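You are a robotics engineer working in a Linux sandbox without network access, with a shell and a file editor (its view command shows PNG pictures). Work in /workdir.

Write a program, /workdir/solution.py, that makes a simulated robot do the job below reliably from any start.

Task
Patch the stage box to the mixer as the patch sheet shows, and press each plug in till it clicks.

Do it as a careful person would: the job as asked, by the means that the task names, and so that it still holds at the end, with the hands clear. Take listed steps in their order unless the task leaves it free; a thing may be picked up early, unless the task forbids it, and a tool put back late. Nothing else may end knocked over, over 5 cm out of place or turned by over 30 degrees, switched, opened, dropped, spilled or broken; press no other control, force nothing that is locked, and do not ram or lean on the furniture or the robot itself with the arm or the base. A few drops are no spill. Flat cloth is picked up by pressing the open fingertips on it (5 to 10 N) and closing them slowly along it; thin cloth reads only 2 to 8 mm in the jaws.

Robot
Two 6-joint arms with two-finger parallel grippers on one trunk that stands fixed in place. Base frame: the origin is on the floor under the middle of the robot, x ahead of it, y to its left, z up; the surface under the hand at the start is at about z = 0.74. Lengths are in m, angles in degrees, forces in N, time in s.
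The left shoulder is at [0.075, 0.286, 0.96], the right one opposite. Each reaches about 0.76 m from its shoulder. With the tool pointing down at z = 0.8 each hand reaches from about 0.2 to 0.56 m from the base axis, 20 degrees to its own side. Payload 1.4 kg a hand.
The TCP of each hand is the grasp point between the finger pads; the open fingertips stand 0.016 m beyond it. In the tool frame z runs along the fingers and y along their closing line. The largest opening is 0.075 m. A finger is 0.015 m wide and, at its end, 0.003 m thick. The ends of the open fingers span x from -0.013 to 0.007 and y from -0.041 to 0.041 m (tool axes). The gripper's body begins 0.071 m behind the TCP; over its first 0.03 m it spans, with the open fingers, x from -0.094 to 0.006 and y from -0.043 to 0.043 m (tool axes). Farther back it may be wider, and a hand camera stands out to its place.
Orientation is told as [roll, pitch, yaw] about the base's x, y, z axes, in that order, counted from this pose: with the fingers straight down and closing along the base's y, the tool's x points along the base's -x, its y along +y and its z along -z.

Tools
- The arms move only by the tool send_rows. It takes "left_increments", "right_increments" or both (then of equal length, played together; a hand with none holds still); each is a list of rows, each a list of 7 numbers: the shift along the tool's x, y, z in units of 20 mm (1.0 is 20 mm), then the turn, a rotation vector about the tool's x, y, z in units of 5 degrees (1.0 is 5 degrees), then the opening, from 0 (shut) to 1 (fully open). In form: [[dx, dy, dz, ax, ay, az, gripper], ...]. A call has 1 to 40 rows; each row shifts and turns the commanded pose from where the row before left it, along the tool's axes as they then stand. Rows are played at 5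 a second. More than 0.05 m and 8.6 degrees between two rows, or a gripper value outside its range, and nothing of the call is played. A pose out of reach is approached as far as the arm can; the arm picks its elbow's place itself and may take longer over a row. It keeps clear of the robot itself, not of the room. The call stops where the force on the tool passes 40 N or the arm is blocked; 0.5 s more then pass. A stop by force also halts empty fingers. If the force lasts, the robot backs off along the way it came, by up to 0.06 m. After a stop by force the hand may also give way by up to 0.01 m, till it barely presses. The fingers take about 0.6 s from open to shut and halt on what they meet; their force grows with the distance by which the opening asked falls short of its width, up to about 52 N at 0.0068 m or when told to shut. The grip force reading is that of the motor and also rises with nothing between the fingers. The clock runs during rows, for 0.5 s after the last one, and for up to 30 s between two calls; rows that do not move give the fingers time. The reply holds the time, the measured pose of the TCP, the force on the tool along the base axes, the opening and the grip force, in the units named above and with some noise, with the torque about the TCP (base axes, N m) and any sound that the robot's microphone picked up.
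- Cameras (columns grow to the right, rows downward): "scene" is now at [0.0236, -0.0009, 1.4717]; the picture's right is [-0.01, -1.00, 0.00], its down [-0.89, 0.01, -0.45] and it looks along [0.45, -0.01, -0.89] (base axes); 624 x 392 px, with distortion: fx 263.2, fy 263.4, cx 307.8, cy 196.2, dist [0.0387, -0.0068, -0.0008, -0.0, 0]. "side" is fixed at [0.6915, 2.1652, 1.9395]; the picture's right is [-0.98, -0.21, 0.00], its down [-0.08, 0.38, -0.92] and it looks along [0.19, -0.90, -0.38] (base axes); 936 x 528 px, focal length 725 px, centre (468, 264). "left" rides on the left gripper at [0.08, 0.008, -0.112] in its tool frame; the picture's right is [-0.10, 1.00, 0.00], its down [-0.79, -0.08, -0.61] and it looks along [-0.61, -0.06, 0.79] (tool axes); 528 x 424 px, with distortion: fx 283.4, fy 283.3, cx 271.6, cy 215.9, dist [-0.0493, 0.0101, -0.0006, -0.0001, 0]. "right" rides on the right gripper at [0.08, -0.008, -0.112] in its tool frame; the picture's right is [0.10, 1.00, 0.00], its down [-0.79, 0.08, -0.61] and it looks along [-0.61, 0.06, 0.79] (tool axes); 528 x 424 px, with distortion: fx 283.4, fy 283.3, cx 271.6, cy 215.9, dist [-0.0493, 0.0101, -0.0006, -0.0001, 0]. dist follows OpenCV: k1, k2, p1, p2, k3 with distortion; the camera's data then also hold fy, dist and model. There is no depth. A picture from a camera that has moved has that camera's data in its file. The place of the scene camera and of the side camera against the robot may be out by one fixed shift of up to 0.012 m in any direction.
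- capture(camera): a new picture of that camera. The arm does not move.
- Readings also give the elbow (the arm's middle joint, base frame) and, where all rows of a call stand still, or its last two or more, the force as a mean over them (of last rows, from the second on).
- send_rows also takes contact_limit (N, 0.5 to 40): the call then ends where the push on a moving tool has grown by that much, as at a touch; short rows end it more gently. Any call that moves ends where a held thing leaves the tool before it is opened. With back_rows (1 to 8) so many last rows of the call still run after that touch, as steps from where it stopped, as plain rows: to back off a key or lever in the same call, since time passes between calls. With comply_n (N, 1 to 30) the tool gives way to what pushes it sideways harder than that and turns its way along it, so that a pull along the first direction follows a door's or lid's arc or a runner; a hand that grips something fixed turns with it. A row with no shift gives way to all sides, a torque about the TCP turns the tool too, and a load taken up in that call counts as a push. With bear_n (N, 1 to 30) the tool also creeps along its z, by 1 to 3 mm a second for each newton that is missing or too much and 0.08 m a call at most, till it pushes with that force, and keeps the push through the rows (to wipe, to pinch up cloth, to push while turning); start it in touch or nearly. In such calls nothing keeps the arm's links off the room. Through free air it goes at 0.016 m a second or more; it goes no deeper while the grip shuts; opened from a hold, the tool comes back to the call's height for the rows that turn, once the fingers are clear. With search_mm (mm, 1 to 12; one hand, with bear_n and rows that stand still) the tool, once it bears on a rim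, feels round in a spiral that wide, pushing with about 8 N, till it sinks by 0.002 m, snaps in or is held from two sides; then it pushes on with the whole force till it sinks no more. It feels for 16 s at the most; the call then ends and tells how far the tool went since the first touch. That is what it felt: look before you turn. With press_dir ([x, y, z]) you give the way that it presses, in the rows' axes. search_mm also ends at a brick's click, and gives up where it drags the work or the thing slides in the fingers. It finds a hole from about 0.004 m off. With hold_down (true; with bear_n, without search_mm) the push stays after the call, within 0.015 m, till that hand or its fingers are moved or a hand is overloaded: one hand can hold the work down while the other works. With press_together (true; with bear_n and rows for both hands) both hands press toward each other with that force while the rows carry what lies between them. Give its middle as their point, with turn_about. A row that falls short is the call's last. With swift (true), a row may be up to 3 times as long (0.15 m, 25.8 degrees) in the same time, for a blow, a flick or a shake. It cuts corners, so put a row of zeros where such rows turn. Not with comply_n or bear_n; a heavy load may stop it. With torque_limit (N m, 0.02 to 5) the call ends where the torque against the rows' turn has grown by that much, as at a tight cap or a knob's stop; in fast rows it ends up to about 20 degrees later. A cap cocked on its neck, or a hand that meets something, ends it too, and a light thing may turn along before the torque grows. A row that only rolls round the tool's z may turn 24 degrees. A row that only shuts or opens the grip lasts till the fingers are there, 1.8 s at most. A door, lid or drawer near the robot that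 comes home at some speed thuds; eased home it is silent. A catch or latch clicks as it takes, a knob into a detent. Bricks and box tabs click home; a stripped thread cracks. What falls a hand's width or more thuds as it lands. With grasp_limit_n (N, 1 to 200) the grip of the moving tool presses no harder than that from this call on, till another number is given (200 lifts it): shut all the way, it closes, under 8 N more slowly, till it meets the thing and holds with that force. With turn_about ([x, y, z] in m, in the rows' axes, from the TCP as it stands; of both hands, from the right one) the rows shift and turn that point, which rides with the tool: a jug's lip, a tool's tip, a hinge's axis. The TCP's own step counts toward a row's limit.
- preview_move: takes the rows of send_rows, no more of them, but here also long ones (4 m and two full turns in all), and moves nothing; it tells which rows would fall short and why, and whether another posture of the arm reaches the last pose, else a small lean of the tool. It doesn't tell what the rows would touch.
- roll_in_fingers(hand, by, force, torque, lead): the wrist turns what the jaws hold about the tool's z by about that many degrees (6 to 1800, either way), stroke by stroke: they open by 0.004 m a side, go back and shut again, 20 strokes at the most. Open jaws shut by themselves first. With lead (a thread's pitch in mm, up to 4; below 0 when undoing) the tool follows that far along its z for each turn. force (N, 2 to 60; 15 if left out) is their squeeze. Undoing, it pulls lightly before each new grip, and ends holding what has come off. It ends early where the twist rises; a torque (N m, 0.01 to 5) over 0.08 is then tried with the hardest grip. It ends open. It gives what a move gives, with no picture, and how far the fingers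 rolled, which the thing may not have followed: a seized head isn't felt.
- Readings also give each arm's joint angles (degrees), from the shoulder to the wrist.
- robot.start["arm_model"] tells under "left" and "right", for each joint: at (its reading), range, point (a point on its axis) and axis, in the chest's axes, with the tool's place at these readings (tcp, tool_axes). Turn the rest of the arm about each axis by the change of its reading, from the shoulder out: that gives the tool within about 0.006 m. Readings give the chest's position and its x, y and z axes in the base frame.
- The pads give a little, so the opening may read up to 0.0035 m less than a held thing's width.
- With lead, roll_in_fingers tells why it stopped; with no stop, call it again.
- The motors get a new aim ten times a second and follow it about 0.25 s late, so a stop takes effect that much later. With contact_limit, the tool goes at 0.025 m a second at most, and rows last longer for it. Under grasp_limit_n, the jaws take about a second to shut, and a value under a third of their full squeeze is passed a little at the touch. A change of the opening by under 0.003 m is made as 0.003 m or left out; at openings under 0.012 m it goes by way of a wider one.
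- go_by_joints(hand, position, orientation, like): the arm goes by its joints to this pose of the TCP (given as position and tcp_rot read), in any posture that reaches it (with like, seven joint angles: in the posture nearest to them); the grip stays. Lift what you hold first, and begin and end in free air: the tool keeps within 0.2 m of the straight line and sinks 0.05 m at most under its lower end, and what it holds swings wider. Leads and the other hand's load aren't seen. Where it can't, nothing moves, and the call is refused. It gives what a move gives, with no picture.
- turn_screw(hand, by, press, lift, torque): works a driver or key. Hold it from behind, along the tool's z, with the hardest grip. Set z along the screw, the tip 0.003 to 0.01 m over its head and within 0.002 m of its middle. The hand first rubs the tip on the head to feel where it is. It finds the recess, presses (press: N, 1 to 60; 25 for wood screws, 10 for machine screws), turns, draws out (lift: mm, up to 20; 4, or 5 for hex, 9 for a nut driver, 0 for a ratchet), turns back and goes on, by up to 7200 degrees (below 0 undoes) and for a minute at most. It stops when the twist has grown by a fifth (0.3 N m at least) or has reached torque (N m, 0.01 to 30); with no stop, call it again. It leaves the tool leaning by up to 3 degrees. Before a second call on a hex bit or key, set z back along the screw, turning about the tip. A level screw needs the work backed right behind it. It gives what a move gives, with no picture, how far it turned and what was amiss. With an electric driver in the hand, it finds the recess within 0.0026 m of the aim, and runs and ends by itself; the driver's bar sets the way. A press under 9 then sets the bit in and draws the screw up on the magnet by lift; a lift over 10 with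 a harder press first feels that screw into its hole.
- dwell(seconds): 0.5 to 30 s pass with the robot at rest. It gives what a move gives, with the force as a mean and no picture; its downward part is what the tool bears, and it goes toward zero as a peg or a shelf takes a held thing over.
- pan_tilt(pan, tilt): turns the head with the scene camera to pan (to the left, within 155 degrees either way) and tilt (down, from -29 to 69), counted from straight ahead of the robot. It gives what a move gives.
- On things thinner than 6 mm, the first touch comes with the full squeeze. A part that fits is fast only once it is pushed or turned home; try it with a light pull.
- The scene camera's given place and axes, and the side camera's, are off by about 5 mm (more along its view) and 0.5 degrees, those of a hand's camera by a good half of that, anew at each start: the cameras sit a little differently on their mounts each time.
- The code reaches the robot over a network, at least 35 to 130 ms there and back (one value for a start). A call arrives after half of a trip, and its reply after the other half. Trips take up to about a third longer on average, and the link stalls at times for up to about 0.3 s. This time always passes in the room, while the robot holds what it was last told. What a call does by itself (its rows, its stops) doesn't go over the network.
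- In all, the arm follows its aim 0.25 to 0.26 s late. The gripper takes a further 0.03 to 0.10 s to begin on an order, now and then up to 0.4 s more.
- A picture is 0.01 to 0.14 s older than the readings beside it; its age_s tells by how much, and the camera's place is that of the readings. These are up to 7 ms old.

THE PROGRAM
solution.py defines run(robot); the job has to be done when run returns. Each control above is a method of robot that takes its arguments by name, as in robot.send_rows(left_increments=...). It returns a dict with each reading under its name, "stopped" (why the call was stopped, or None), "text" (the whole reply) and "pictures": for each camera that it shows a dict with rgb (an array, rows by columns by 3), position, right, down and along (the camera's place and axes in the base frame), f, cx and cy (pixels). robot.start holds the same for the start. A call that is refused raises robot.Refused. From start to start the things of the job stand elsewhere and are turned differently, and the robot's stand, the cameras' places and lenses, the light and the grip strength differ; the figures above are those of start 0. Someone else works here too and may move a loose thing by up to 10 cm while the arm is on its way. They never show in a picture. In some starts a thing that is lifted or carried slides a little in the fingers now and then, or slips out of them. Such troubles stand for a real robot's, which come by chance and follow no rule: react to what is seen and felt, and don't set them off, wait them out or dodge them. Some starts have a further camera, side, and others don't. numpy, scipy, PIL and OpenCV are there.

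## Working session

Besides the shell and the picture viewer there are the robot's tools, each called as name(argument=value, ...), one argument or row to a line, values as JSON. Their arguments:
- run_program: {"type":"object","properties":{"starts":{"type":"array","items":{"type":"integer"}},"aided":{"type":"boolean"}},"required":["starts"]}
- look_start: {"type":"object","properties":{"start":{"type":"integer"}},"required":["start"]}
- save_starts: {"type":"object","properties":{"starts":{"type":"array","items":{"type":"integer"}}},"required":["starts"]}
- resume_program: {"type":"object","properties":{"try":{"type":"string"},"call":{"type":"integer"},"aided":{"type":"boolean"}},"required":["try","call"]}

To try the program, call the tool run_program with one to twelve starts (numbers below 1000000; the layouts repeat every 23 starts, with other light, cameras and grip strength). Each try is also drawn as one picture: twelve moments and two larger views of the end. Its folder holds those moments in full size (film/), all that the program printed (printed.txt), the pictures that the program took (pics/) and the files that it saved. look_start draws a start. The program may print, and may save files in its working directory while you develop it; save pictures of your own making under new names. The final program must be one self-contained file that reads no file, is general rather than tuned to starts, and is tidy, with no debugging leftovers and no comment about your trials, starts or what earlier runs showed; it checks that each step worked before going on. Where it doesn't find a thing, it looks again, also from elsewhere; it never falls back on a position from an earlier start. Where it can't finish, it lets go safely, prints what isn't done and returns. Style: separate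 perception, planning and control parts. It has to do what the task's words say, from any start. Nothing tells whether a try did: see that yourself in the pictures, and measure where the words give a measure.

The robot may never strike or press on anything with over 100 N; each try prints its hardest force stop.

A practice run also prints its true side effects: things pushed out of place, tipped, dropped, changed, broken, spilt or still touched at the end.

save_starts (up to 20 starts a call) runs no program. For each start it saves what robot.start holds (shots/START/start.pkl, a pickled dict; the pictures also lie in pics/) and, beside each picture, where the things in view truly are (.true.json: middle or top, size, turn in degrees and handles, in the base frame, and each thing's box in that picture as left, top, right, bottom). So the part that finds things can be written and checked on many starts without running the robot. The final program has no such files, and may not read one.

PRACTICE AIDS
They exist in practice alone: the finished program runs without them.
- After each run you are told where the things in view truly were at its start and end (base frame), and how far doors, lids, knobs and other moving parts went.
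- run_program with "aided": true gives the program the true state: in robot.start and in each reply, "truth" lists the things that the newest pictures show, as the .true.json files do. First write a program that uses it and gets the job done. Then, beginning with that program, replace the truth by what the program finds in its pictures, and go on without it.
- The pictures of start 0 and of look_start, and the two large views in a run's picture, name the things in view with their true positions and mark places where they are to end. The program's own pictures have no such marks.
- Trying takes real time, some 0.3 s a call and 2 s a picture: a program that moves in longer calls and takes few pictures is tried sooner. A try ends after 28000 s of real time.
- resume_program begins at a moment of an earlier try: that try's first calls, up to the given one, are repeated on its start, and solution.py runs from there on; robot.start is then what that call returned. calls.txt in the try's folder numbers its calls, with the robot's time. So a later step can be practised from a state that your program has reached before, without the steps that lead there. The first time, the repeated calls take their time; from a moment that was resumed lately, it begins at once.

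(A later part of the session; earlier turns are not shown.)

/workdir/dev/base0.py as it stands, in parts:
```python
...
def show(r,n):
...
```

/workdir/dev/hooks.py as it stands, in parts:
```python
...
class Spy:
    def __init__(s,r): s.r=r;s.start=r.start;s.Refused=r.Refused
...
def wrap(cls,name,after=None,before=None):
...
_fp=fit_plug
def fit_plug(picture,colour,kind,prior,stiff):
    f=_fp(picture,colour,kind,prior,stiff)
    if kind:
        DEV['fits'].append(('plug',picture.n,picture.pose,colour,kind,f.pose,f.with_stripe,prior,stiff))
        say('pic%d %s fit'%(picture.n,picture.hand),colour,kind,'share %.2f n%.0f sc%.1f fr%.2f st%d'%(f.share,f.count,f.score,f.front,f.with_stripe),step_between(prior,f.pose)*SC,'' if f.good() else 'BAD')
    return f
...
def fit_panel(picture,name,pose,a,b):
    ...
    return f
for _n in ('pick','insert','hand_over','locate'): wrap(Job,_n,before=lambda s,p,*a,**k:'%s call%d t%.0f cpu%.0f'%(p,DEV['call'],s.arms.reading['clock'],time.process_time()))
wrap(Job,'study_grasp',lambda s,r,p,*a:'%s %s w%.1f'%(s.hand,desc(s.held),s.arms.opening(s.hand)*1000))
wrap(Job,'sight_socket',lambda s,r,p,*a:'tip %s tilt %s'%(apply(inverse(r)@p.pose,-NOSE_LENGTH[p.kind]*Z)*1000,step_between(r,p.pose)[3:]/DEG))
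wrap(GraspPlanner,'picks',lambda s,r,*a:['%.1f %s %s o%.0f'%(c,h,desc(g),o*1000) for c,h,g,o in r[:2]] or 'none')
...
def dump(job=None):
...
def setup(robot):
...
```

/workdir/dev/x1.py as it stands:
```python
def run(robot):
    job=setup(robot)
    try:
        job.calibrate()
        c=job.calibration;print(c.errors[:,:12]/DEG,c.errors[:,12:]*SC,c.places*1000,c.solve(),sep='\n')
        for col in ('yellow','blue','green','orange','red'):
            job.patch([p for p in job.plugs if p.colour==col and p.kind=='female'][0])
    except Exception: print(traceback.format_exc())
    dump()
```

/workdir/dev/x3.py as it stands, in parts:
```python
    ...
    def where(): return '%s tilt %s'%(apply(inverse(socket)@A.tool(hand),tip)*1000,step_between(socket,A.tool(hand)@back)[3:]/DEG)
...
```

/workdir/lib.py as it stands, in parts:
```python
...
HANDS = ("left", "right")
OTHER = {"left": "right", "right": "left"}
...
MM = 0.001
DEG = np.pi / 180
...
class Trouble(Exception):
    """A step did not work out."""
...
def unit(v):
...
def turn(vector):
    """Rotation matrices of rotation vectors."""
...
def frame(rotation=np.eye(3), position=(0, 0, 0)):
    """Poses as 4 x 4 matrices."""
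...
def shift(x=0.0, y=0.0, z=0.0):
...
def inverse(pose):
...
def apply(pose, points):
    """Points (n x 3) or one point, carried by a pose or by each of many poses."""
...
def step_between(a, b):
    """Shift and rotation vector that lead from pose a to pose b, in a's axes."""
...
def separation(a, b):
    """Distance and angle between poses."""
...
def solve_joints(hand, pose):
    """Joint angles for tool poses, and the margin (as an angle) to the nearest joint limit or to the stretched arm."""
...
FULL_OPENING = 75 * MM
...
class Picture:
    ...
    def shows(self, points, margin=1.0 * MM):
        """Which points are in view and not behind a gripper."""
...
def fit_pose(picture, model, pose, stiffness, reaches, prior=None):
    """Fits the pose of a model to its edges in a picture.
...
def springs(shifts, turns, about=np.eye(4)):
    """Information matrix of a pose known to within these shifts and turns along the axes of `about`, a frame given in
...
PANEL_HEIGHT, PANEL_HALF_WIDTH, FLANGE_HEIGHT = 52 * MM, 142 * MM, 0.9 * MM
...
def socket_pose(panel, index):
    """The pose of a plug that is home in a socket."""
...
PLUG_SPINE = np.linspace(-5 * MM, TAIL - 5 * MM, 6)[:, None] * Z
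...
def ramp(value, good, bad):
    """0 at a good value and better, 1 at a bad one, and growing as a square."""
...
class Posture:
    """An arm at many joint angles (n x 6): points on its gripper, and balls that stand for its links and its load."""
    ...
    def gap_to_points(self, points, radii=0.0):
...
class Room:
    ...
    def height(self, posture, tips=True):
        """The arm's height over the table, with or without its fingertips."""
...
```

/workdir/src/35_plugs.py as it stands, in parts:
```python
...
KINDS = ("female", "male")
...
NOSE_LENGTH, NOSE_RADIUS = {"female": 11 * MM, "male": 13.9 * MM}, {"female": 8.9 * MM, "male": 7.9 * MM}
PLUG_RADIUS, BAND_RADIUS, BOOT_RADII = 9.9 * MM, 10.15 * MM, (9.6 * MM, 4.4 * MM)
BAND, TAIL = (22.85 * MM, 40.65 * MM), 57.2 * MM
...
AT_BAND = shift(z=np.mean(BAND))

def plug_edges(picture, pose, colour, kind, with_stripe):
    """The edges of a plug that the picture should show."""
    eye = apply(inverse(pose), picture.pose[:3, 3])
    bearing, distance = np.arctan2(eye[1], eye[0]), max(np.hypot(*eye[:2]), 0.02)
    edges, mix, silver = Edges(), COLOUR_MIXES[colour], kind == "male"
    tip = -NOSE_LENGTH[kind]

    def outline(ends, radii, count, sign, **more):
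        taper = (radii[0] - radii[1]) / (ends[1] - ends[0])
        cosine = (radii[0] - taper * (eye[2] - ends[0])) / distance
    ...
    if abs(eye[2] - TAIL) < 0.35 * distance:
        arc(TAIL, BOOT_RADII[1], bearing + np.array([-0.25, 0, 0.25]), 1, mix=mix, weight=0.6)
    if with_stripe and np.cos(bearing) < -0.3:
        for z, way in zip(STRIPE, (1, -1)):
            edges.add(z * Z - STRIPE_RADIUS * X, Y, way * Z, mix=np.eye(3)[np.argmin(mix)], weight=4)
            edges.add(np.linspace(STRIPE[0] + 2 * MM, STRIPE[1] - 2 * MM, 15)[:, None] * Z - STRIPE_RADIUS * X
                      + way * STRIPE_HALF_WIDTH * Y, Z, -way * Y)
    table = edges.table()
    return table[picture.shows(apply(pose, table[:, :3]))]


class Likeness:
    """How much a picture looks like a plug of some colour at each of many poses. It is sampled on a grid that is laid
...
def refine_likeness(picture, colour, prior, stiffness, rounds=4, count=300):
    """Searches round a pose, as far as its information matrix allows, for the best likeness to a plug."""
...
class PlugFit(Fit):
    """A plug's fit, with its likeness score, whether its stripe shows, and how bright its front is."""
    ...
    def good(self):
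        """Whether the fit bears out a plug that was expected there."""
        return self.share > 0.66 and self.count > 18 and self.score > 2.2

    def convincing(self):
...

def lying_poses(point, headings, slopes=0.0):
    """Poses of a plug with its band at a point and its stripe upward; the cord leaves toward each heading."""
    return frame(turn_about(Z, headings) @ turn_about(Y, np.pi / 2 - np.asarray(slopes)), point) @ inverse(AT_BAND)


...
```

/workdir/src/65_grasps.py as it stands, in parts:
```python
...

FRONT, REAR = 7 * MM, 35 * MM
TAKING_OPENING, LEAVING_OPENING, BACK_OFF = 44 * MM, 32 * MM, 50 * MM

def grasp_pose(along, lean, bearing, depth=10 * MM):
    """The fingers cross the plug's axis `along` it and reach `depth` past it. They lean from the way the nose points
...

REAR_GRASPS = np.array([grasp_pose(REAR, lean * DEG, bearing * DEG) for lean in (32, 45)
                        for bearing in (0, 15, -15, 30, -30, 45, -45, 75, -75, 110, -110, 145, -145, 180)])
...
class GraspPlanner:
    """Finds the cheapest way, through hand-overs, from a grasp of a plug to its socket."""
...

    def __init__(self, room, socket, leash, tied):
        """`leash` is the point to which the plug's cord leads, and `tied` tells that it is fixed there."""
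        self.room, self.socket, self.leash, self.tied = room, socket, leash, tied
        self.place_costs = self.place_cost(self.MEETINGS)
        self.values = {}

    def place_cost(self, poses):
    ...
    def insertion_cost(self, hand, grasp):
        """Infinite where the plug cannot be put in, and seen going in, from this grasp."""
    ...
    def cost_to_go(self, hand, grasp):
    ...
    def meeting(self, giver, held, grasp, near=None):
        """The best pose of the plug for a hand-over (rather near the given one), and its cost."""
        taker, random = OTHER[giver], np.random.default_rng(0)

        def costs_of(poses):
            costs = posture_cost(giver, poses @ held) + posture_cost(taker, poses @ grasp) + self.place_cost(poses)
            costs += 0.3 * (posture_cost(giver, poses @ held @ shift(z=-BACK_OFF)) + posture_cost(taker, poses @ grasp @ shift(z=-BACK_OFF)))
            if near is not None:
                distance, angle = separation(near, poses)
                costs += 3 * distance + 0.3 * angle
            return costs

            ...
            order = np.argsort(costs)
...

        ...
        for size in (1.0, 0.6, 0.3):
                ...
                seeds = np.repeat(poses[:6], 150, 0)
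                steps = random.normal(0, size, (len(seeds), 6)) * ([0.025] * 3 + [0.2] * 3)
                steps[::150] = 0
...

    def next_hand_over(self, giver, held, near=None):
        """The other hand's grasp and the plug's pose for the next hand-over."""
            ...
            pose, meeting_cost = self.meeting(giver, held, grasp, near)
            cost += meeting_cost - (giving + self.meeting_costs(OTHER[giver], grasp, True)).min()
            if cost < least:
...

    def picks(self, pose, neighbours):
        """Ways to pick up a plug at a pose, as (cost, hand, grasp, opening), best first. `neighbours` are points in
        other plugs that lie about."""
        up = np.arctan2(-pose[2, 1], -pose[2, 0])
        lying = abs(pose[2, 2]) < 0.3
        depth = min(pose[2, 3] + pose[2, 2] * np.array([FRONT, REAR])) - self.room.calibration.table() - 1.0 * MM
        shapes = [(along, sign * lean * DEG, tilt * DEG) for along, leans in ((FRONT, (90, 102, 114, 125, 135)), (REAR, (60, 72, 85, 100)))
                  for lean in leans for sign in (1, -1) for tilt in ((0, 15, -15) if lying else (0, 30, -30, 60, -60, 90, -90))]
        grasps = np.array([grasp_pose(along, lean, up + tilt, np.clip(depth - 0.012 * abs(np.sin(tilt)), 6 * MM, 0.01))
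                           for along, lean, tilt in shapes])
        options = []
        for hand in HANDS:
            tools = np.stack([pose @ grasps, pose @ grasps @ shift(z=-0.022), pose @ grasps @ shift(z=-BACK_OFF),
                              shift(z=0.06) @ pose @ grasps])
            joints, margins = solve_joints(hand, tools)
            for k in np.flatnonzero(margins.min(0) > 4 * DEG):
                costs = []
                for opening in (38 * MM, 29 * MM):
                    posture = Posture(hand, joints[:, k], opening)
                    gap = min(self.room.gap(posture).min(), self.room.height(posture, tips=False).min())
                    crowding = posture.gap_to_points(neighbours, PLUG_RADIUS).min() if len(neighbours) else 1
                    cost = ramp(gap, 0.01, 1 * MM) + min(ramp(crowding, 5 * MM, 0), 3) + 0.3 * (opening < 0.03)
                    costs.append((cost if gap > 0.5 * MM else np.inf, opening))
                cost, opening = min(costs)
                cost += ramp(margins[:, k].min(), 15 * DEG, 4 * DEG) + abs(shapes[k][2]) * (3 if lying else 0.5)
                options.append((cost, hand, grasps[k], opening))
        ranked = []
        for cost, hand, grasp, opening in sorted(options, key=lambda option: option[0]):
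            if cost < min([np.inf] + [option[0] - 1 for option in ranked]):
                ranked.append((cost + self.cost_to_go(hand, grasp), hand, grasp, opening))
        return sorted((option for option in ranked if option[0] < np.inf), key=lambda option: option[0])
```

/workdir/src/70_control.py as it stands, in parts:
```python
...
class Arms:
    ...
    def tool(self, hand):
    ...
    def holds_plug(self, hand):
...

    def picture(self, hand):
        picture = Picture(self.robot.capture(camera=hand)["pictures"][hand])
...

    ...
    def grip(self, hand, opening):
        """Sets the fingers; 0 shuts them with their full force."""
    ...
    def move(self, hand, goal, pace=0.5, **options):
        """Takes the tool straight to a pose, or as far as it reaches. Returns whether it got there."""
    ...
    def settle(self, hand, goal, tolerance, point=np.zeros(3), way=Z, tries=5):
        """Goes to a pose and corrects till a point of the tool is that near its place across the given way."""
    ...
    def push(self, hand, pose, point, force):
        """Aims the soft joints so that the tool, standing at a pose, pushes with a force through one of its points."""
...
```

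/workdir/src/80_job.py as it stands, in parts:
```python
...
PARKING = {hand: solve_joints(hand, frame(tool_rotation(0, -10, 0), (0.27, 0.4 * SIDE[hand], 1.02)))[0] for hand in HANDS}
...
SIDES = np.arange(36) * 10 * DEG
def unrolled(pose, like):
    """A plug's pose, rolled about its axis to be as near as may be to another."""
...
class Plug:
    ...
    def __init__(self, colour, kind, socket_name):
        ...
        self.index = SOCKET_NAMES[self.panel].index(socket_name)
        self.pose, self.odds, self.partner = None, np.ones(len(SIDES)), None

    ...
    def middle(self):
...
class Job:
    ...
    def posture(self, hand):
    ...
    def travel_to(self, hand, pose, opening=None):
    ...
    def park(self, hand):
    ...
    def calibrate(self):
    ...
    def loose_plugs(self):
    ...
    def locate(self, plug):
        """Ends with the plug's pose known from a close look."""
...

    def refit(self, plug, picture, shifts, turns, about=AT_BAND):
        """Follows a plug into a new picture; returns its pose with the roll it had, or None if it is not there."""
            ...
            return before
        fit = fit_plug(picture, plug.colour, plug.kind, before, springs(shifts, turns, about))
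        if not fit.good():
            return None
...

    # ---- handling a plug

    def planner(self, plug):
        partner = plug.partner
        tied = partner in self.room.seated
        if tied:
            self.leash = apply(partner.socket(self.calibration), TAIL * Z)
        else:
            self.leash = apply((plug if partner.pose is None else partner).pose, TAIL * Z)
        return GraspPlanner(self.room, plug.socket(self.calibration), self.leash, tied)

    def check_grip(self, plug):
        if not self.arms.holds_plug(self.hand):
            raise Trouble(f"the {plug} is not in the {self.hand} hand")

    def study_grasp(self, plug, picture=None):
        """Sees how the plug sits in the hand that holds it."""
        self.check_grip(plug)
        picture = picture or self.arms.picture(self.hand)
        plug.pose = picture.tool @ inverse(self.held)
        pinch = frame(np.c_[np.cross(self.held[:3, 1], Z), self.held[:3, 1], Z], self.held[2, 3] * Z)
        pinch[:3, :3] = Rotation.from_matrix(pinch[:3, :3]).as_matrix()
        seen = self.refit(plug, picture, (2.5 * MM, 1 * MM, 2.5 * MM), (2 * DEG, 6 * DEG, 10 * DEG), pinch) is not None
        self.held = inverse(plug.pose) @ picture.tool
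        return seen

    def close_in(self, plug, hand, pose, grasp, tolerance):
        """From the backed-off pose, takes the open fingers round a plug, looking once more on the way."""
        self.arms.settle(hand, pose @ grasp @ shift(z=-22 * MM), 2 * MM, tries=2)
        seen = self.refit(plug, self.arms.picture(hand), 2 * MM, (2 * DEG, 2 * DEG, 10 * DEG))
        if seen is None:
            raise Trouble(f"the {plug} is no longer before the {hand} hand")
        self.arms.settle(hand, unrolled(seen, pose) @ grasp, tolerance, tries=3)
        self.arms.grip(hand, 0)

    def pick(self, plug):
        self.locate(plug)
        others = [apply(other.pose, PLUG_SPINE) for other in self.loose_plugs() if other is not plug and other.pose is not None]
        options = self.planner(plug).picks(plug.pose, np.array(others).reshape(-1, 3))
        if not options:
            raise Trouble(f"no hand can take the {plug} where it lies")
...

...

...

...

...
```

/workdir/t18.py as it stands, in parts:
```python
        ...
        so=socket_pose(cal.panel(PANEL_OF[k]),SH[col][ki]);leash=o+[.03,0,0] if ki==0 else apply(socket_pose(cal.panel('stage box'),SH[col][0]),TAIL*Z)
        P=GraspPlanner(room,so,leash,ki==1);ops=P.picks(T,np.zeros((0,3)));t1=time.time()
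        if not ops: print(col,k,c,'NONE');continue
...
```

View /workdir/v/a.png

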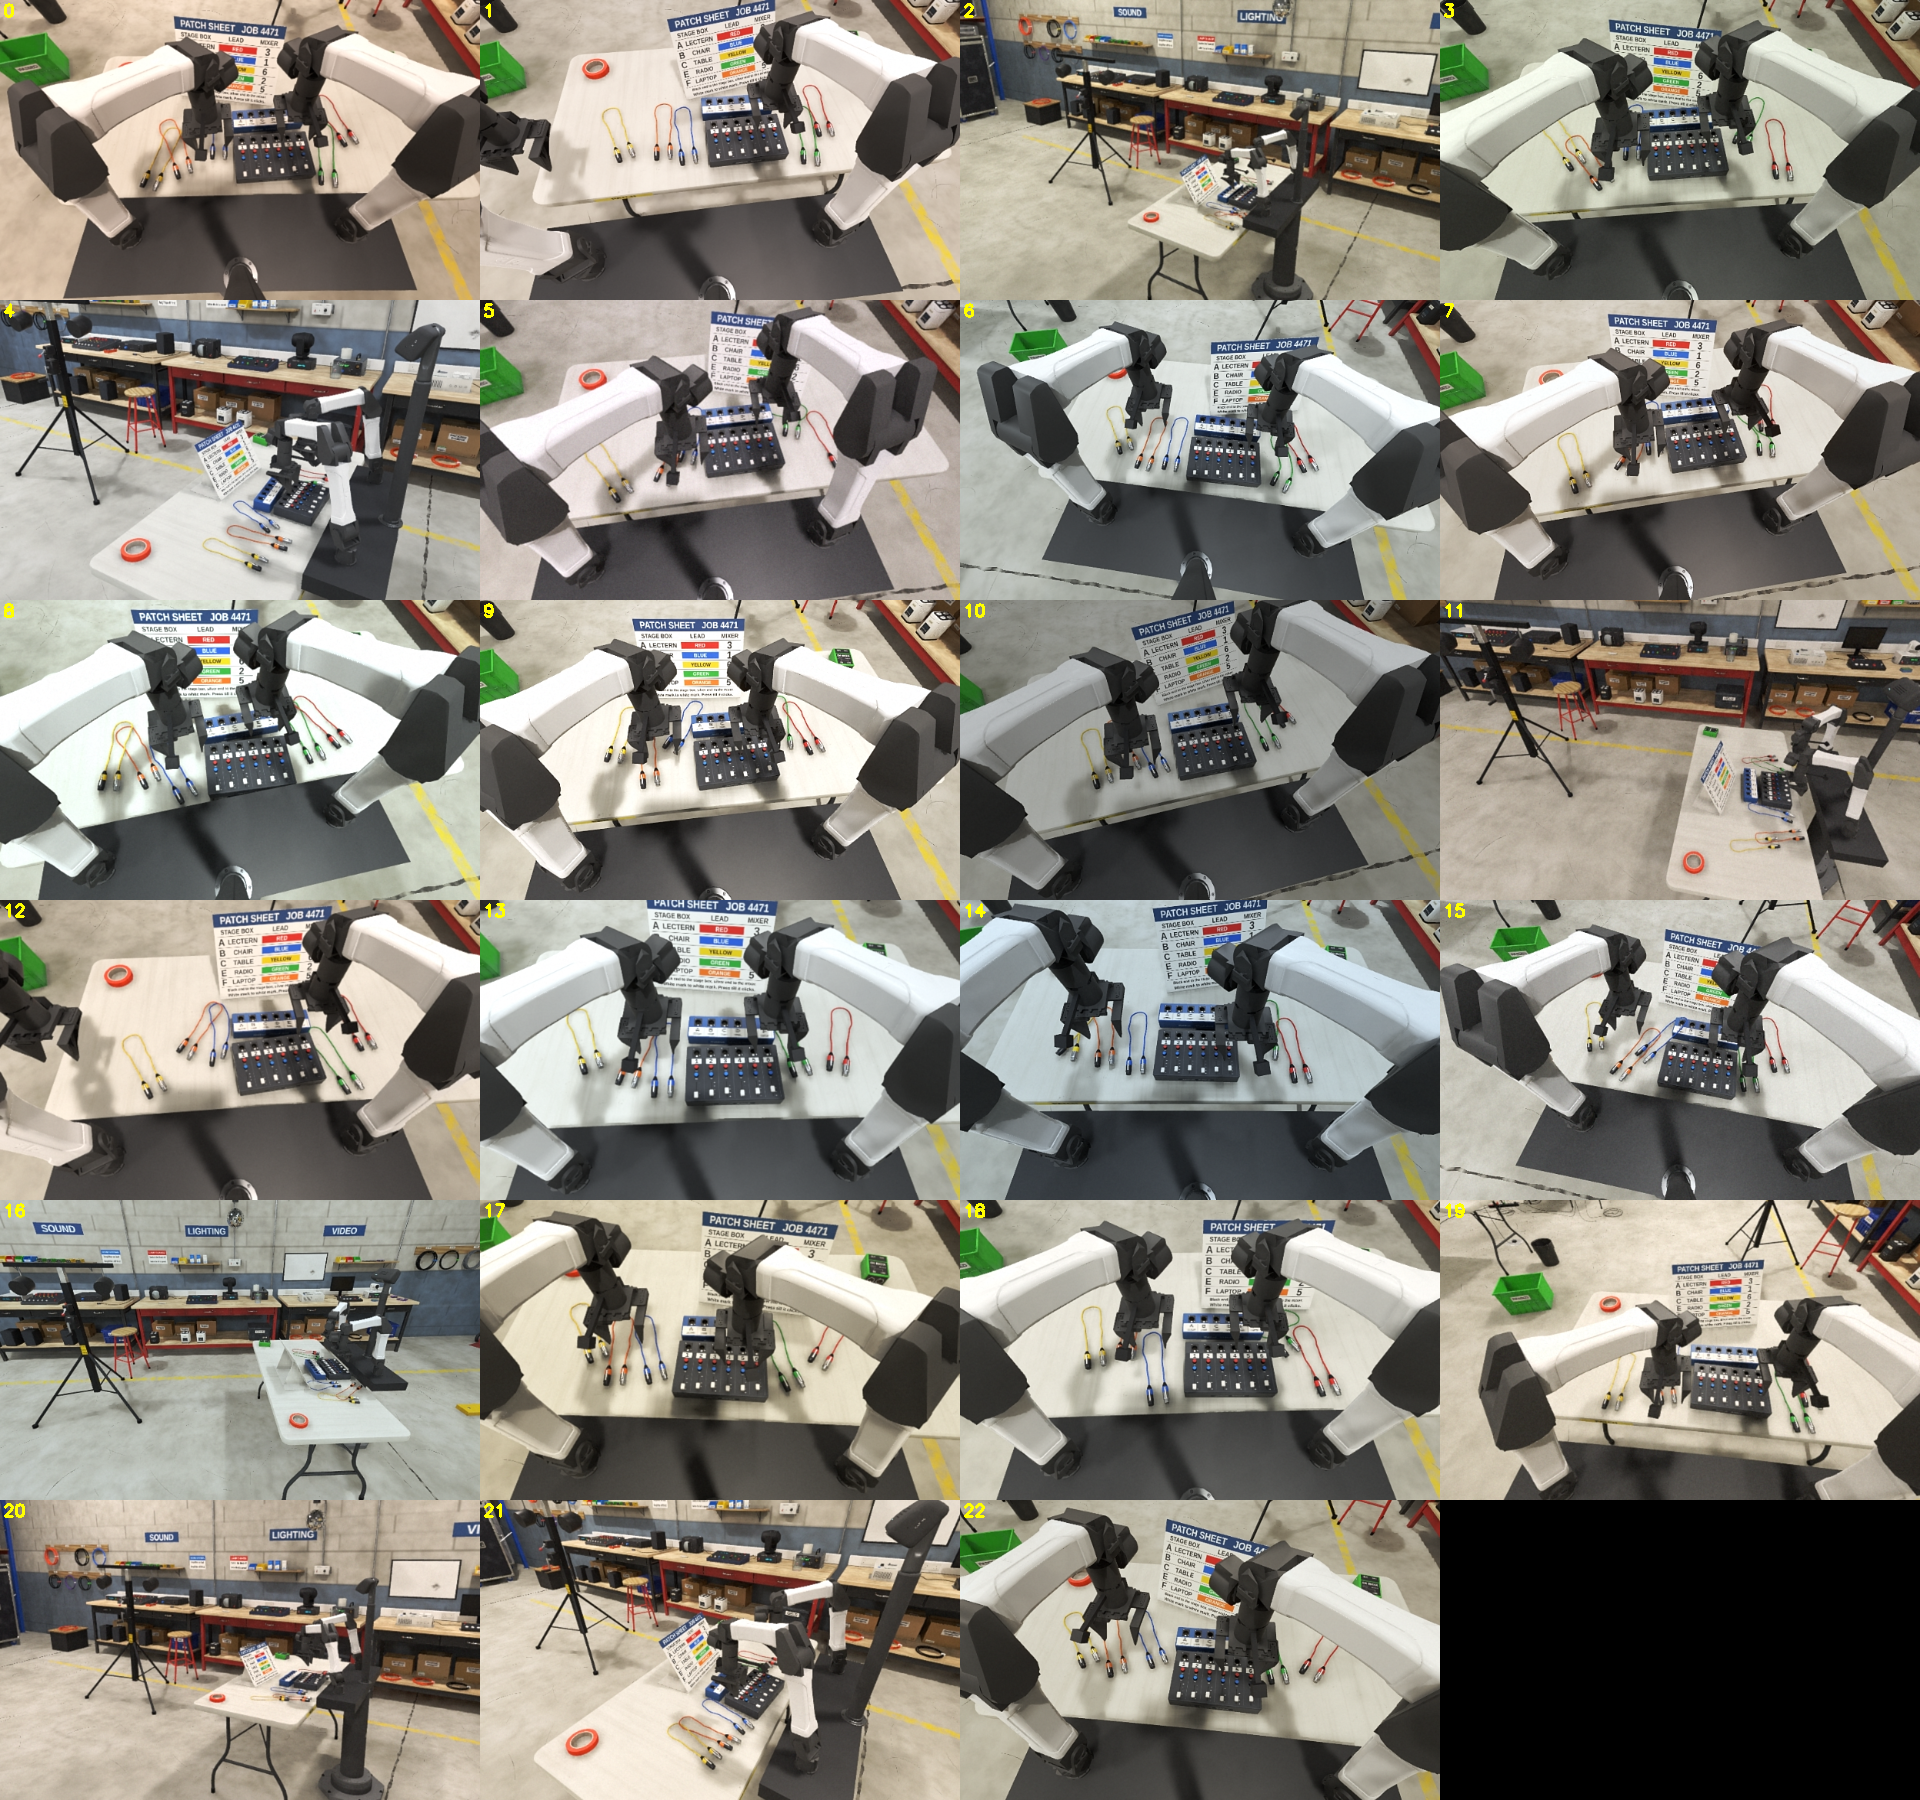

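```bash
cd /workdir && python3 - <<'E'
s=open('src/35_plugs.py').read()
s=s.replace('''def plug_edges(picture, pose, colour, kind, with_stripe):
    """The edges of a plug that the picture should show."""''','''def plug_edges(picture, pose, colour, kind, with_stripe, with_nose=True):
    """The edges of a plug that the picture should show."""''')
s=s.replace('''    return table[picture.shows(apply(pose, table[:, :3]))]

''','''    return table[picture.shows(apply(pose, table[:, :3])) & (with_nose | (table[:, 2] > 0))]

''')
s=s.replace('''        return self.share > 0.66 and self.count > 18 and self.score > 2.2
''','''        return self.share > 0.66 and self.count > 18 and self.score > 2.2 or self.share > 0.83 and self.count > 35
''')
a=s.index('def fit_plug(');b=s.index('def lying_poses')
s=s[:a]+'''def fit_plug(picture, colour, kind, prior, stiffness, with_nose=True):
    """Fits a plug near a pose with the given information matrix. Its kind may be None, for not known."""
    starts = refine_likeness(picture, colour, prior, stiffness)
    starts = np.concatenate([starts[[0, 2, 6]], prior[None]])
    likeness = Likeness(picture, starts, colour)
    kind = kind or ("female" if likeness.front[0] < 0.5 else "male")
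    with_stripe = likeness.stripe[0] > 0.25
    if with_stripe:
        starts = np.where((likeness.stripe > 0.25)[:, None, None], likeness.rolled, starts)
        roll = step_between(prior, starts[0])[5]
        if roll ** 2 * stiffness[5, 5] > 4:
            prior = prior @ frame(turn(roll * Z))

    def merit(fit):
        step = step_between(prior, fit.pose)
        return fit.merit - 0.3 * step @ stiffness @ step

    def fits(poses, reaches):
        return [fit_pose(picture, lambda at: plug_edges(picture, at, colour, kind, with_stripe, with_nose), pose,
                         stiffness, reaches, prior) for pose in poses]

    fit = max(fits(starts, (6, 4, 3, 2, 2)), key=merit)
    if fit.share < 0.9:
        sight = unit(apply(fit.pose, AT_BAND[:3, 3]) - picture.pose[:3, 3])
        fit = max([fit] + fits(frame(position=np.outer((-10, -5, 5, 10), sight * MM)) @ fit.pose, (4, 3, 2, 2)), key=merit)
    return PlugFit(fit, Likeness(picture, fit.pose[None], colour), with_stripe)


'''+s[b:]
open('src/35_plugs.py','w').write(s)

s=open('src/65_grasps.py').read()
a=s.index('    def picks(self')
s=s[:a]+'''    def picks(self, pose, neighbours):
        """Ways to pick up a plug at a pose, as (cost, hand, grasp, opening), best first. `neighbours` are points in
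        other plugs that lie about. As a last resort the cord is pinched behind the plug, to pull it into the open."""
        up = np.arctan2(-pose[2, 1], -pose[2, 0])
        lying = abs(pose[2, 2]) < 0.3
        options = []
        for along, leans, openings in PICK_SHAPES:
            room_below = apply(pose, along * Z)[2] - self.room.calibration.table() - 1.0 * MM
            shapes = [(sign * lean * DEG, tilt * DEG) for lean in leans for sign in (1, -1)
                      for tilt in ((0, 13, -13, 25, -25) if lying else (0, 30, -30, 60, -60, 90, -90))]
            grasps = np.array([grasp_pose(along, lean, up + tilt, np.clip(room_below - 0.012 * abs(np.sin(tilt)), 5 * MM, 0.01))
                               for lean, tilt in shapes])
            tools = np.stack([pose @ grasps, pose @ grasps @ shift(z=-0.022), pose @ grasps @ shift(z=-BACK_OFF),
                              shift(z=0.06) @ pose @ grasps])
            for hand in HANDS:
                joints, margins = solve_joints(hand, tools)
                for k in np.flatnonzero(margins.min(0) > 4 * DEG):
                    cost, opening = min((self.crowding(Posture(hand, joints[:, k], opening), neighbours) + 0.3 * rank, opening)
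                                        for rank, opening in enumerate(openings))
                    cost += ramp(margins[:, k].min(), 15 * DEG, 4 * DEG) + abs(shapes[k][1]) * (3 if lying else 0.5)
                    options.append((cost + self.whim(), hand, grasps[k], opening))
        ranked = []
        for cost, hand, grasp, opening in sorted(options, key=lambda option: option[0]):
            if cost < min([np.inf] + [option[0] - 1 for option in ranked]):
                ranked.append((cost + (8 if holds_cord(grasp) else self.cost_to_go(hand, grasp)), hand, grasp, opening))
        return sorted((option for option in ranked if option[0] < np.inf), key=lambda option: option[0])

    def crowding(self, posture, neighbours):
        """The cost of how near an arm, down at the table, comes to other things."""
        gap = min(self.room.gap(posture).min(), self.room.height(posture, tips=False).min())
        to_plugs = posture.gap_to_points(neighbours, PLUG_RADIUS).min() if len(neighbours) else 1
        return ramp(gap, 0.01, 1 * MM) + min(ramp(to_plugs, 5 * MM, 0), 3) if gap > -1 * MM else np.inf

    def resting_place(self, hand, held, now, neighbours):
        """A pose beside the mixer at which the plug can be let go, lying or with its nose on the table."""
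        count, table = 3000, self.room.calibration.table()
        slopes = self.random.uniform(0, 50 * DEG, count)
        spots = self.random.uniform((-0.1, 0.21, 0), (0.05, 0.33, 0), (count, 3))
        spots[::2, 1] *= -1
        spots = apply(self.room.calibration.panel("mixer"), spots)
        spots[:, 2] = table + 3 * MM + PLUG_RADIUS * np.cos(slopes) + 0.045 * np.sin(slopes)
        poses = (lying_poses(spots, self.random.uniform(-np.pi, np.pi, count), slopes)
                 @ frame(turn(-np.arctan2(held[1, 2], held[0, 2]) * Z)))
        joints, margins = solve_joints(hand, np.stack([poses @ held, poses @ held @ shift(z=-BACK_OFF)]))
        distance, angle = separation(now, poses)
        costs = self.place_cost(poses) + ramp(margins.min(0), 20 * DEG, 5 * DEG) + slopes + 3 * distance + 0.2 * angle
        if len(neighbours):
            costs += ramp(np.linalg.norm(spots[:, None] - neighbours, axis=-1).min(1), 0.07, 0.04)
        for k in np.argsort(costs)[:300]:
            if margins[:, k].min() > 4 * DEG and self.crowding(Posture(hand, joints[:, k], LEAVING_OPENING), neighbours) < 1:
                return poses[k]
        raise Trouble("no place to put the plug down")
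'''
s=s.replace('''FRONT, REAR = 7 * MM, 35 * MM
''','''FRONT, REAR, CORD = 7 * MM, 35 * MM, TAIL + 8 * MM
PICK_SHAPES = [(FRONT, (90, 102, 114, 125, 135), (38 * MM, 28 * MM)), (REAR, (60, 72, 85, 100), (38 * MM, 28 * MM)),
               (CORD, (70, 90, 110), (26 * MM, 16 * MM))]
''')
s=s.replace('''REAR_GRASPS =''','''def holds_cord(grasp):
    return apply(grasp, 8 * MM * Z)[2] > TAIL


REAR_GRASPS =''',1)
s=s.replace('''    def __init__(self, room, socket, leash, tied):
        """`leash` is the point to which the plug's cord leads, and `tied` tells that it is fixed there."""
        self.room, self.socket, self.leash, self.tied = room, socket, leash, tied
        self.place_costs = self.place_cost(self.MEETINGS)
        self.values = {}
''','''    def __init__(self, room, socket, leash, tied, setbacks):
        """`leash` is the point to which the plug's cord leads, and `tied` tells that it is fixed there. After
        setbacks the choices get a random part, so that what has failed is not simply tried again."""
        self.room, self.socket, self.leash, self.tied = room, socket, leash, tied
        self.random, self.doubt = np.random.default_rng(setbacks), min(0.5 * setbacks, 2.5)
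        self.place_costs = self.place_cost(self.MEETINGS)
        self.values = {}

    def whim(self):
        return self.random.uniform(0, self.doubt)
''')
s=s.replace('''        taker, random = OTHER[giver], np.random.default_rng(0)
''','''        taker = OTHER[giver]
''').replace("steps = random.normal(0, size","steps = self.random.normal(0, size")
s=s.replace("cost += meeting_cost - (giving","cost += self.whim() + meeting_cost - (giving")
open('src/65_grasps.py','w').write(s)

s=open('src/70_control.py').read()
s=s.replace('''    def picture(self, hand):''','''    def heard_click(self):
        return any("snap" in line or "click" in line for line in self.reading["text"].splitlines() if line.startswith("heard"))

    def picture(self, hand):''')
open('src/70_control.py','w').write(s)

s=open('src/80_job.py').read()
s=s.replace("self.pose, self.odds, self.partner = None, np.ones(len(SIDES)), None","self.pose, self.odds, self.partner, self.setbacks = None, np.ones(len(SIDES)), None, 0")
s=s.replace('''    def refit(self, plug, picture, shifts, turns, about=AT_BAND):''','''    def refit(self, plug, picture, shifts, turns, about=AT_BAND, with_nose=True):''')
s=s.replace("springs(shifts, turns, about))\n        if not fit.good","springs(shifts, turns, about), with_nose)\n        if not fit.good")
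a=s.index('    # ---- handling a plug')
s=s[:a]+'''    # ---- handling a plug

    def planner(self, plug):
        partner = plug.partner
        tied = partner in self.room.seated
        if tied:
            self.leash = apply(partner.socket(self.calibration), TAIL * Z)
        else:
            self.leash = apply((plug if partner.pose is None else partner).pose, TAIL * Z)
        return GraspPlanner(self.room, plug.socket(self.calibration), self.leash, tied, plug.setbacks)

    def neighbours(self, plug):
        others = [other for other in self.loose_plugs() if other is not plug and other.pose is not None]
        return np.array([apply(other.pose, PLUG_SPINE) for other in others]).reshape(-1, 3)

    def check_grip(self, plug):
        if not self.arms.holds_plug(self.hand):
            raise Trouble(f"the {plug} is not in the {self.hand} hand")

    def study_grasp(self, plug, picture=None, with_nose=True):
        """Sees how the plug sits in the hand that holds it. Returns whether it was seen."""
        self.check_grip(plug)
        picture = picture or self.arms.picture(self.hand)
        plug.pose = picture.tool @ inverse(self.held)
        across = unit(self.held[:3, 1] * (1, 1, 0))
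        pinch = frame(np.c_[np.cross(across, Z), across, Z], self.held[2, 3] * Z)
        seen = any(self.refit(plug, picture, (give * MM, 1 * MM, give * MM), (2 * DEG, 2.4 * give * DEG, 10 * DEG), pinch,
                              with_nose) is not None for give in (2.5, 7))
        self.held = inverse(plug.pose) @ picture.tool
        return seen

    def close_in(self, plug, hand, pose, grasp, tolerance):
        """From the backed-off pose, takes the open fingers round a plug, looking once more on the way, and shuts them."""
        self.arms.settle(hand, pose @ grasp @ shift(z=-22 * MM), 2 * MM, tries=2)
        seen = self.refit(plug, self.arms.picture(hand), 2 * MM, (2 * DEG, 2 * DEG, 10 * DEG))
        if seen is None:
            raise Trouble(f"the {plug} is no longer before the {hand} hand")
        self.arms.settle(hand, unrolled(seen, pose) @ grasp, tolerance, tries=3)
        self.arms.grip(hand, 0)

    def let_go(self, hand):
        if hand == self.hand:
            self.hand = self.held = None
        self.arms.grip(hand, max(self.arms.grips[hand], LEAVING_OPENING))
        self.arms.move(hand, self.arms.tool(hand) @ shift(z=-BACK_OFF))

    def pull_clear(self, plug, hand):
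        """Pulls a plug by its pinched cord into the open beside the panels."""
        mixer = self.calibration.panel("mixer")
        y = apply(inverse(mixer), plug.middle())[1]
        way = (np.copysign(max(PANEL_HALF_WIDTH + 0.075, abs(y) + 0.03), y) - y) * mixer[:3, 1]
        start = self.arms.tool(hand)
        for offset in (0.015 * Z, way + 0.015 * Z, way + 0.003 * Z):
            self.arms.move(hand, frame(position=offset) @ start)
        plug.pose = frame(position=way) @ plug.pose
        self.let_go(hand)

    def pick(self, plug):
        self.locate(plug)
        options = self.planner(plug).picks(plug.pose, self.neighbours(plug))
        if not options:
            raise Trouble(f"no hand can take the {plug} where it lies")
        _, hand, grasp, opening = options[0]
        self.park(OTHER[hand])
        self.travel_to(hand, plug.pose @ grasp @ shift(z=-BACK_OFF), opening)
        pose = self.refit(plug, self.arms.picture(hand), 4 * MM, (4 * DEG, 4 * DEG, 15 * DEG))
        if pose is None:
            raise Trouble(f"the {plug} is no longer where it was")
        self.close_in(plug, hand, pose, grasp, 1.5 * MM)
        if holds_cord(grasp):
            return self.pull_clear(plug, hand)
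        self.hand, self.held = hand, inverse(plug.pose) @ self.arms.tool(hand)
        self.check_grip(plug)
        self.arms.move(hand, shift(z=0.06) @ self.arms.tool(hand))
        self.study_grasp(plug)

    def put_down(self, plug):
        hand = self.hand
        now = self.arms.tool(hand) @ inverse(self.held)
        pose = self.planner(plug).resting_place(hand, self.held, now, self.neighbours(plug))
        self.travel_to(hand, shift(z=0.03) @ pose @ self.held)
        self.arms.move(hand, pose @ self.held)
        plug.pose = pose
        self.let_go(hand)

    def hand_over(self, plug, planner):
        giver, taker, near = self.hand, OTHER[self.hand], None
        for _ in range(4):
            grasp, near = planner.next_hand_over(giver, self.held, near)
            self.park(taker)
            self.travel_to(giver, near @ self.held)
            self.study_grasp(plug)
            self.travel_to(taker, plug.pose @ grasp @ shift(z=-BACK_OFF), TAKING_OPENING)
            pose = self.refit(plug, self.arms.picture(taker), 5 * MM, (3 * DEG, 3 * DEG, 15 * DEG))
            if pose is None:
                raise Trouble(f"the {taker} hand does not see the {plug}")
            roll = inverse(pose) @ plug.pose
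            self.held = inverse(roll) @ self.held
            if planner.cost_to_go(taker, inverse(roll) @ grasp) < planner.cost_to_go(taker, grasp) + 0.8:
                break
            near = near @ roll
        self.close_in(plug, taker, pose, grasp, 1.2 * MM)
        if not self.arms.holds_plug(taker):
            raise Trouble(f"the {taker} hand missed the {plug}")
        self.hand, self.held = taker, inverse(plug.pose) @ self.arms.tool(taker)
        self.let_go(giver)
        self.study_grasp(plug)

    # ---- plugging in

    def sight_socket(self, plug, touching=False):
        """Sees the held plug and its socket in one picture. Returns the socket's pose and where the nose's tip is in it."""
        picture, nose = self.arms.picture(self.hand), -NOSE_LENGTH[plug.kind] * Z
        if not self.study_grasp(plug, picture, with_nose=False):
            raise Trouble(f"the {plug} is not seen in the {self.hand} hand")
        panel = self.calibration.panel(plug.panel)
        if touching:
            panel = frame(position=apply(plug.pose, nose + 2 * MM * Z) - socket_pose(panel, plug.index)[:3, 3]) @ panel
        fit = fit_panel(picture, plug.panel, panel, 3.5 * MM, (1.5 if touching else 0.7) * DEG)
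        if fit.share < 0.5 or fit.count < 30:
            raise Trouble(f"the {plug.panel} is not where it was")
        socket = socket_pose(fit.pose, plug.index)
        return socket, apply(inverse(socket) @ plug.pose, nose)

    def hover(self, plug, socket, height):
        back, nose = inverse(self.held), NOSE_LENGTH[plug.kind]
        self.arms.settle(self.hand, socket @ shift(z=nose + height) @ self.held, 0.7 * MM, apply(back, -nose * Z), back[:3, 2], 7)

    def press(self, plug, socket, held, depth, force):
        """Presses the plug along its socket. Returns whether it clicked."""
        nose = NOSE_LENGTH[plug.kind]
        self.arms.push(self.hand, socket @ shift(z=nose - depth) @ held, apply(inverse(held), -nose * Z), -force * Z)
        return self.arms.heard_click()

    def try_socket(self, plug, aside):
        """Lines the nose up over the socket, or a little aside, and presses it in if it enters. Returns whether it is home."""
        nose = NOSE_LENGTH[plug.kind]
        self.hover(plug, self.sight_socket(plug)[0], 8 * MM)
        for _ in range(3):
            socket = self.sight_socket(plug)[0] @ shift(*aside)
            self.hover(plug, socket, 2.5 * MM)
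            socket, tip = self.sight_socket(plug)
            if np.linalg.norm(tip[:2] - aside) < 1.3 * MM:
                break
        socket, held = socket @ shift(*aside), self.held
        self.arms.move(self.hand, socket @ shift(z=nose - 1.5 * MM) @ held, 0.1)
        clicked, depths = False, []
        for force in (3, 8):
            clicked = clicked or self.press(plug, socket, held, 2 * MM, force)
            depths += [] if clicked else [-self.sight_socket(plug, touching=True)[1][2]]
        entered = clicked or depths[1] > 2.5 * MM or depths[1] - depths[0] > 0.8 * MM
        for force in range(10, 41, 4) if entered else ():
            clicked = clicked or self.press(plug, socket, held, nose, force)
        self.press(plug, socket, held, nose if entered else 0, 0)
        if self.sight_socket(plug)[1][2] < -nose + (3.5 if clicked else 1.5) * MM:
            return True
        self.arms.move(self.hand, socket @ shift(z=nose + 0.01) @ held, 0.3)
        return False

    def insert(self, plug):
        self.park(OTHER[self.hand])
        self.travel_to(self.hand, plug.socket(self.calibration) @ shift(z=NOSE_LENGTH[plug.kind] + 0.02) @ self.held)
        for aside in (0, 0, 2 * MM, -2 * MM, 4 * MM, -4 * MM):
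            if self.try_socket(plug, aside * unit(self.held[:2, 2])):
                self.room.seated.append(plug)
                return self.let_go(self.hand)
        raise Trouble(f"the {plug} does not go in")

    # ---- the whole job

    def advance(self, plug):
        """Takes the next step toward a plug's socket."""
        if self.hand is None:
            return self.pick(plug)
        planner = self.planner(plug)
        if planner.insertion_cost(self.hand, self.held) < 3.5:
            return self.insert(plug)
        if planner.cost_to_go(self.hand, self.held) < np.inf:
            return self.hand_over(plug, planner)
        self.put_down(plug)

    def recover(self, plug):
        """Draws back each hand that does not hold the plug."""
        for hand in HANDS:
            if hand != self.hand or not self.arms.holds_plug(hand):
                if self.arms.grips[hand] < FULL_OPENING and np.abs(self.arms.joints(hand) - PARKING[hand]).max() > 3 * DEG:
                    self.let_go(hand)

    def patch(self, plug):
        """Works on a plug till it is in, or too much has gone wrong; then the hands are empty."""
        troubles = 0
        for _ in range(20):
            try:
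                if troubles % 3 == 2 and self.hand is not None:
                    troubles += 1
                    self.put_down(plug)
                self.advance(plug)
            except Trouble as trouble:
                print(f"{plug}: {trouble}")
                troubles, plug.setbacks = troubles + 1, plug.setbacks + 1
                self.recover(plug)
            if plug in self.room.seated or troubles >= 5:
                break
        if self.hand is not None:
            self.put_down(plug)
'''
open('src/80_job.py','w').write(s)

s=open('dev/hooks.py').read()
s=s.replace("def fit_plug(picture,colour,kind,prior,stiff):\n    f=_fp(picture,colour,kind,prior,stiff)","def fit_plug(picture,colour,kind,prior,stiff,*a):\n    f=_fp(picture,colour,kind,prior,stiff,*a)")
s=s.replace("wrap(Job,'study_grasp',lambda s,r,p,*a:","wrap(Job,'study_grasp',lambda s,r,p,*a,**k:")
s=s.replace("""lambda s,r,p,*a:'tip %s tilt %s'%(apply(inverse(r)@p.pose,-NOSE_LENGTH[p.kind]*Z)*1000,step_between(r,p.pose)[3:]/DEG))""","""lambda s,r,p,*a,**k:'tip %s tilt %s F %s'%(r[1]*1000,step_between(r[0],p.pose)[3:]/DEG,s.arms.force(s.hand)))""")
s=s.replace("('pick','insert','hand_over','locate')","('pick','insert','hand_over','locate','put_down','pull_clear','recover','try_socket')")
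s+='''
def whole(robot,order):
    job=setup(robot)
    try:
        job.calibrate()
        for kind in KINDS:
            for col in order[kind]:
                p=[p for p in job.plugs if p.colour==col and p.kind==kind][0]
                job.patch(p);print('RESULT',p,p in job.room.seated,p.setbacks)
        for h in HANDS: job.park(h)
    except Exception: print(traceback.format_exc())
    print('SEATED',len(job.room.seated),[(str(p),p.setbacks,p in job.room.seated) for p in job.plugs if p.setbacks or p not in job.room.seated])
    dump()
'''
open('dev/hooks.py','w').write(s)
open('dev/x1.py','w').write('''def run(robot):
    whole(robot,{'female':('blue','green','yellow','orange','red'),'male':('red','orange','blue','green','yellow')})
''')
E
python3 build.py dev/hooks.py dev/x1.py; sed -i 's/leash,ki==1)/leash,ki==1,0)/' t18.py; python3 t18.py 0 | head -20
```

```text
278 56
start 0 [ 0.39 -0.13  0.79  0.05]
red f [ 0.41 -0.42] 2.2 right N b125 f0 -> R b45 f-15@[ 0.34 -0.21  0.9 ] [-34. -28.  58.] [-56.  32.   3.] gap9 ins 0.1 4.3s 0.8s
red m [ 0.42 -0.47] 1.4 right N b125 f0 -> R b45 f-15@[ 0.41 -0.1   1.  ] [-70. -42.  81.] [-56.  -0.   5.] gap9 ins 0.1 0.5s 0.8s
blue f [0.37 0.1 ] 1.5 left N b114 f0 -> R b32 f0@[0.38 0.11 0.9 ] [ 47. -35. -69.] [ 43.  28. -13.] gap7 ins 0.0 1.2s 0.8s
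blue m [0.36 0.05] 1.9 right N b114 f0 -> R b32 f0@[ 0.39 -0.07  0.92] [-53. -37.  73.] [-44.  23.  13.] gap7 ins 0.0 0.8s 0.8s
yellow f [0.26 0.34] 3.3 left R b85 f0 -> N b-140 f120@[0.37 0.11 0.93] [-34.  16.  29.] [-79.  -6. 161.] gap10 -> R b45 f-15@[0.32 0.11 0.99] [ -87.   -4. -171.] [-57.  34.  23.] gap8 ins 0.2 0.8s 1.5s
yellow m [0.25 0.29] 3.9 left R b85 f0 -> N b-100 f120@[0.35 0.1  0.93] [-36.  15.  13.] [ -83.  -10. -175.] gap14 -> R b45 f-45@[ 0.4  -0.18  0.96] [  4.  59. -94.] [-57. -81. -29.] gap11 ins 1.0 0.8s 1.4s
green f [ 0.25 -0.31] 3.6 right R b72 f0 -> N b-140 f-150@[ 0.39 -0.2   0.98] [ 55.  21. -38.] [ 88. -13. 179.] gap9 -> R b45 f-15@[ 0.3  -0.09  0.98] [ 86.  -6. 172.] [ 58.  37. -21.] gap8 ins 0.0 0.6s 1.3s
green m [ 0.24 -0.36] 3.0 right R b72 f0 -> N b-140 f30@[0.47 0.05 1.04] [ 69.  16. -18.] [-87.  -9.  94.] gap9 -> R b45 f0@[0.49 0.04 1.06] [-92.  -3.  68.] [ 71.  19. -20.] gap8 ins 0.0 0.7s 1.4s
orange f [0.29 0.23] 4.1 left N b-90 f25 -> R b45 f0@[0.51 0.16 0.96] [-87.   2. 118.] [ 68.  18. -21.] gap9 ins 0.0 0.6s 0.7s
orange m [0.31 0.18] 2.5 left N b102 f0 -> R b32 f30@[0.38 0.02 0.91] [ 31. -44. -52.] [44.  6.  0.] gap4 ins 0.3 1.5s 0.8s
```

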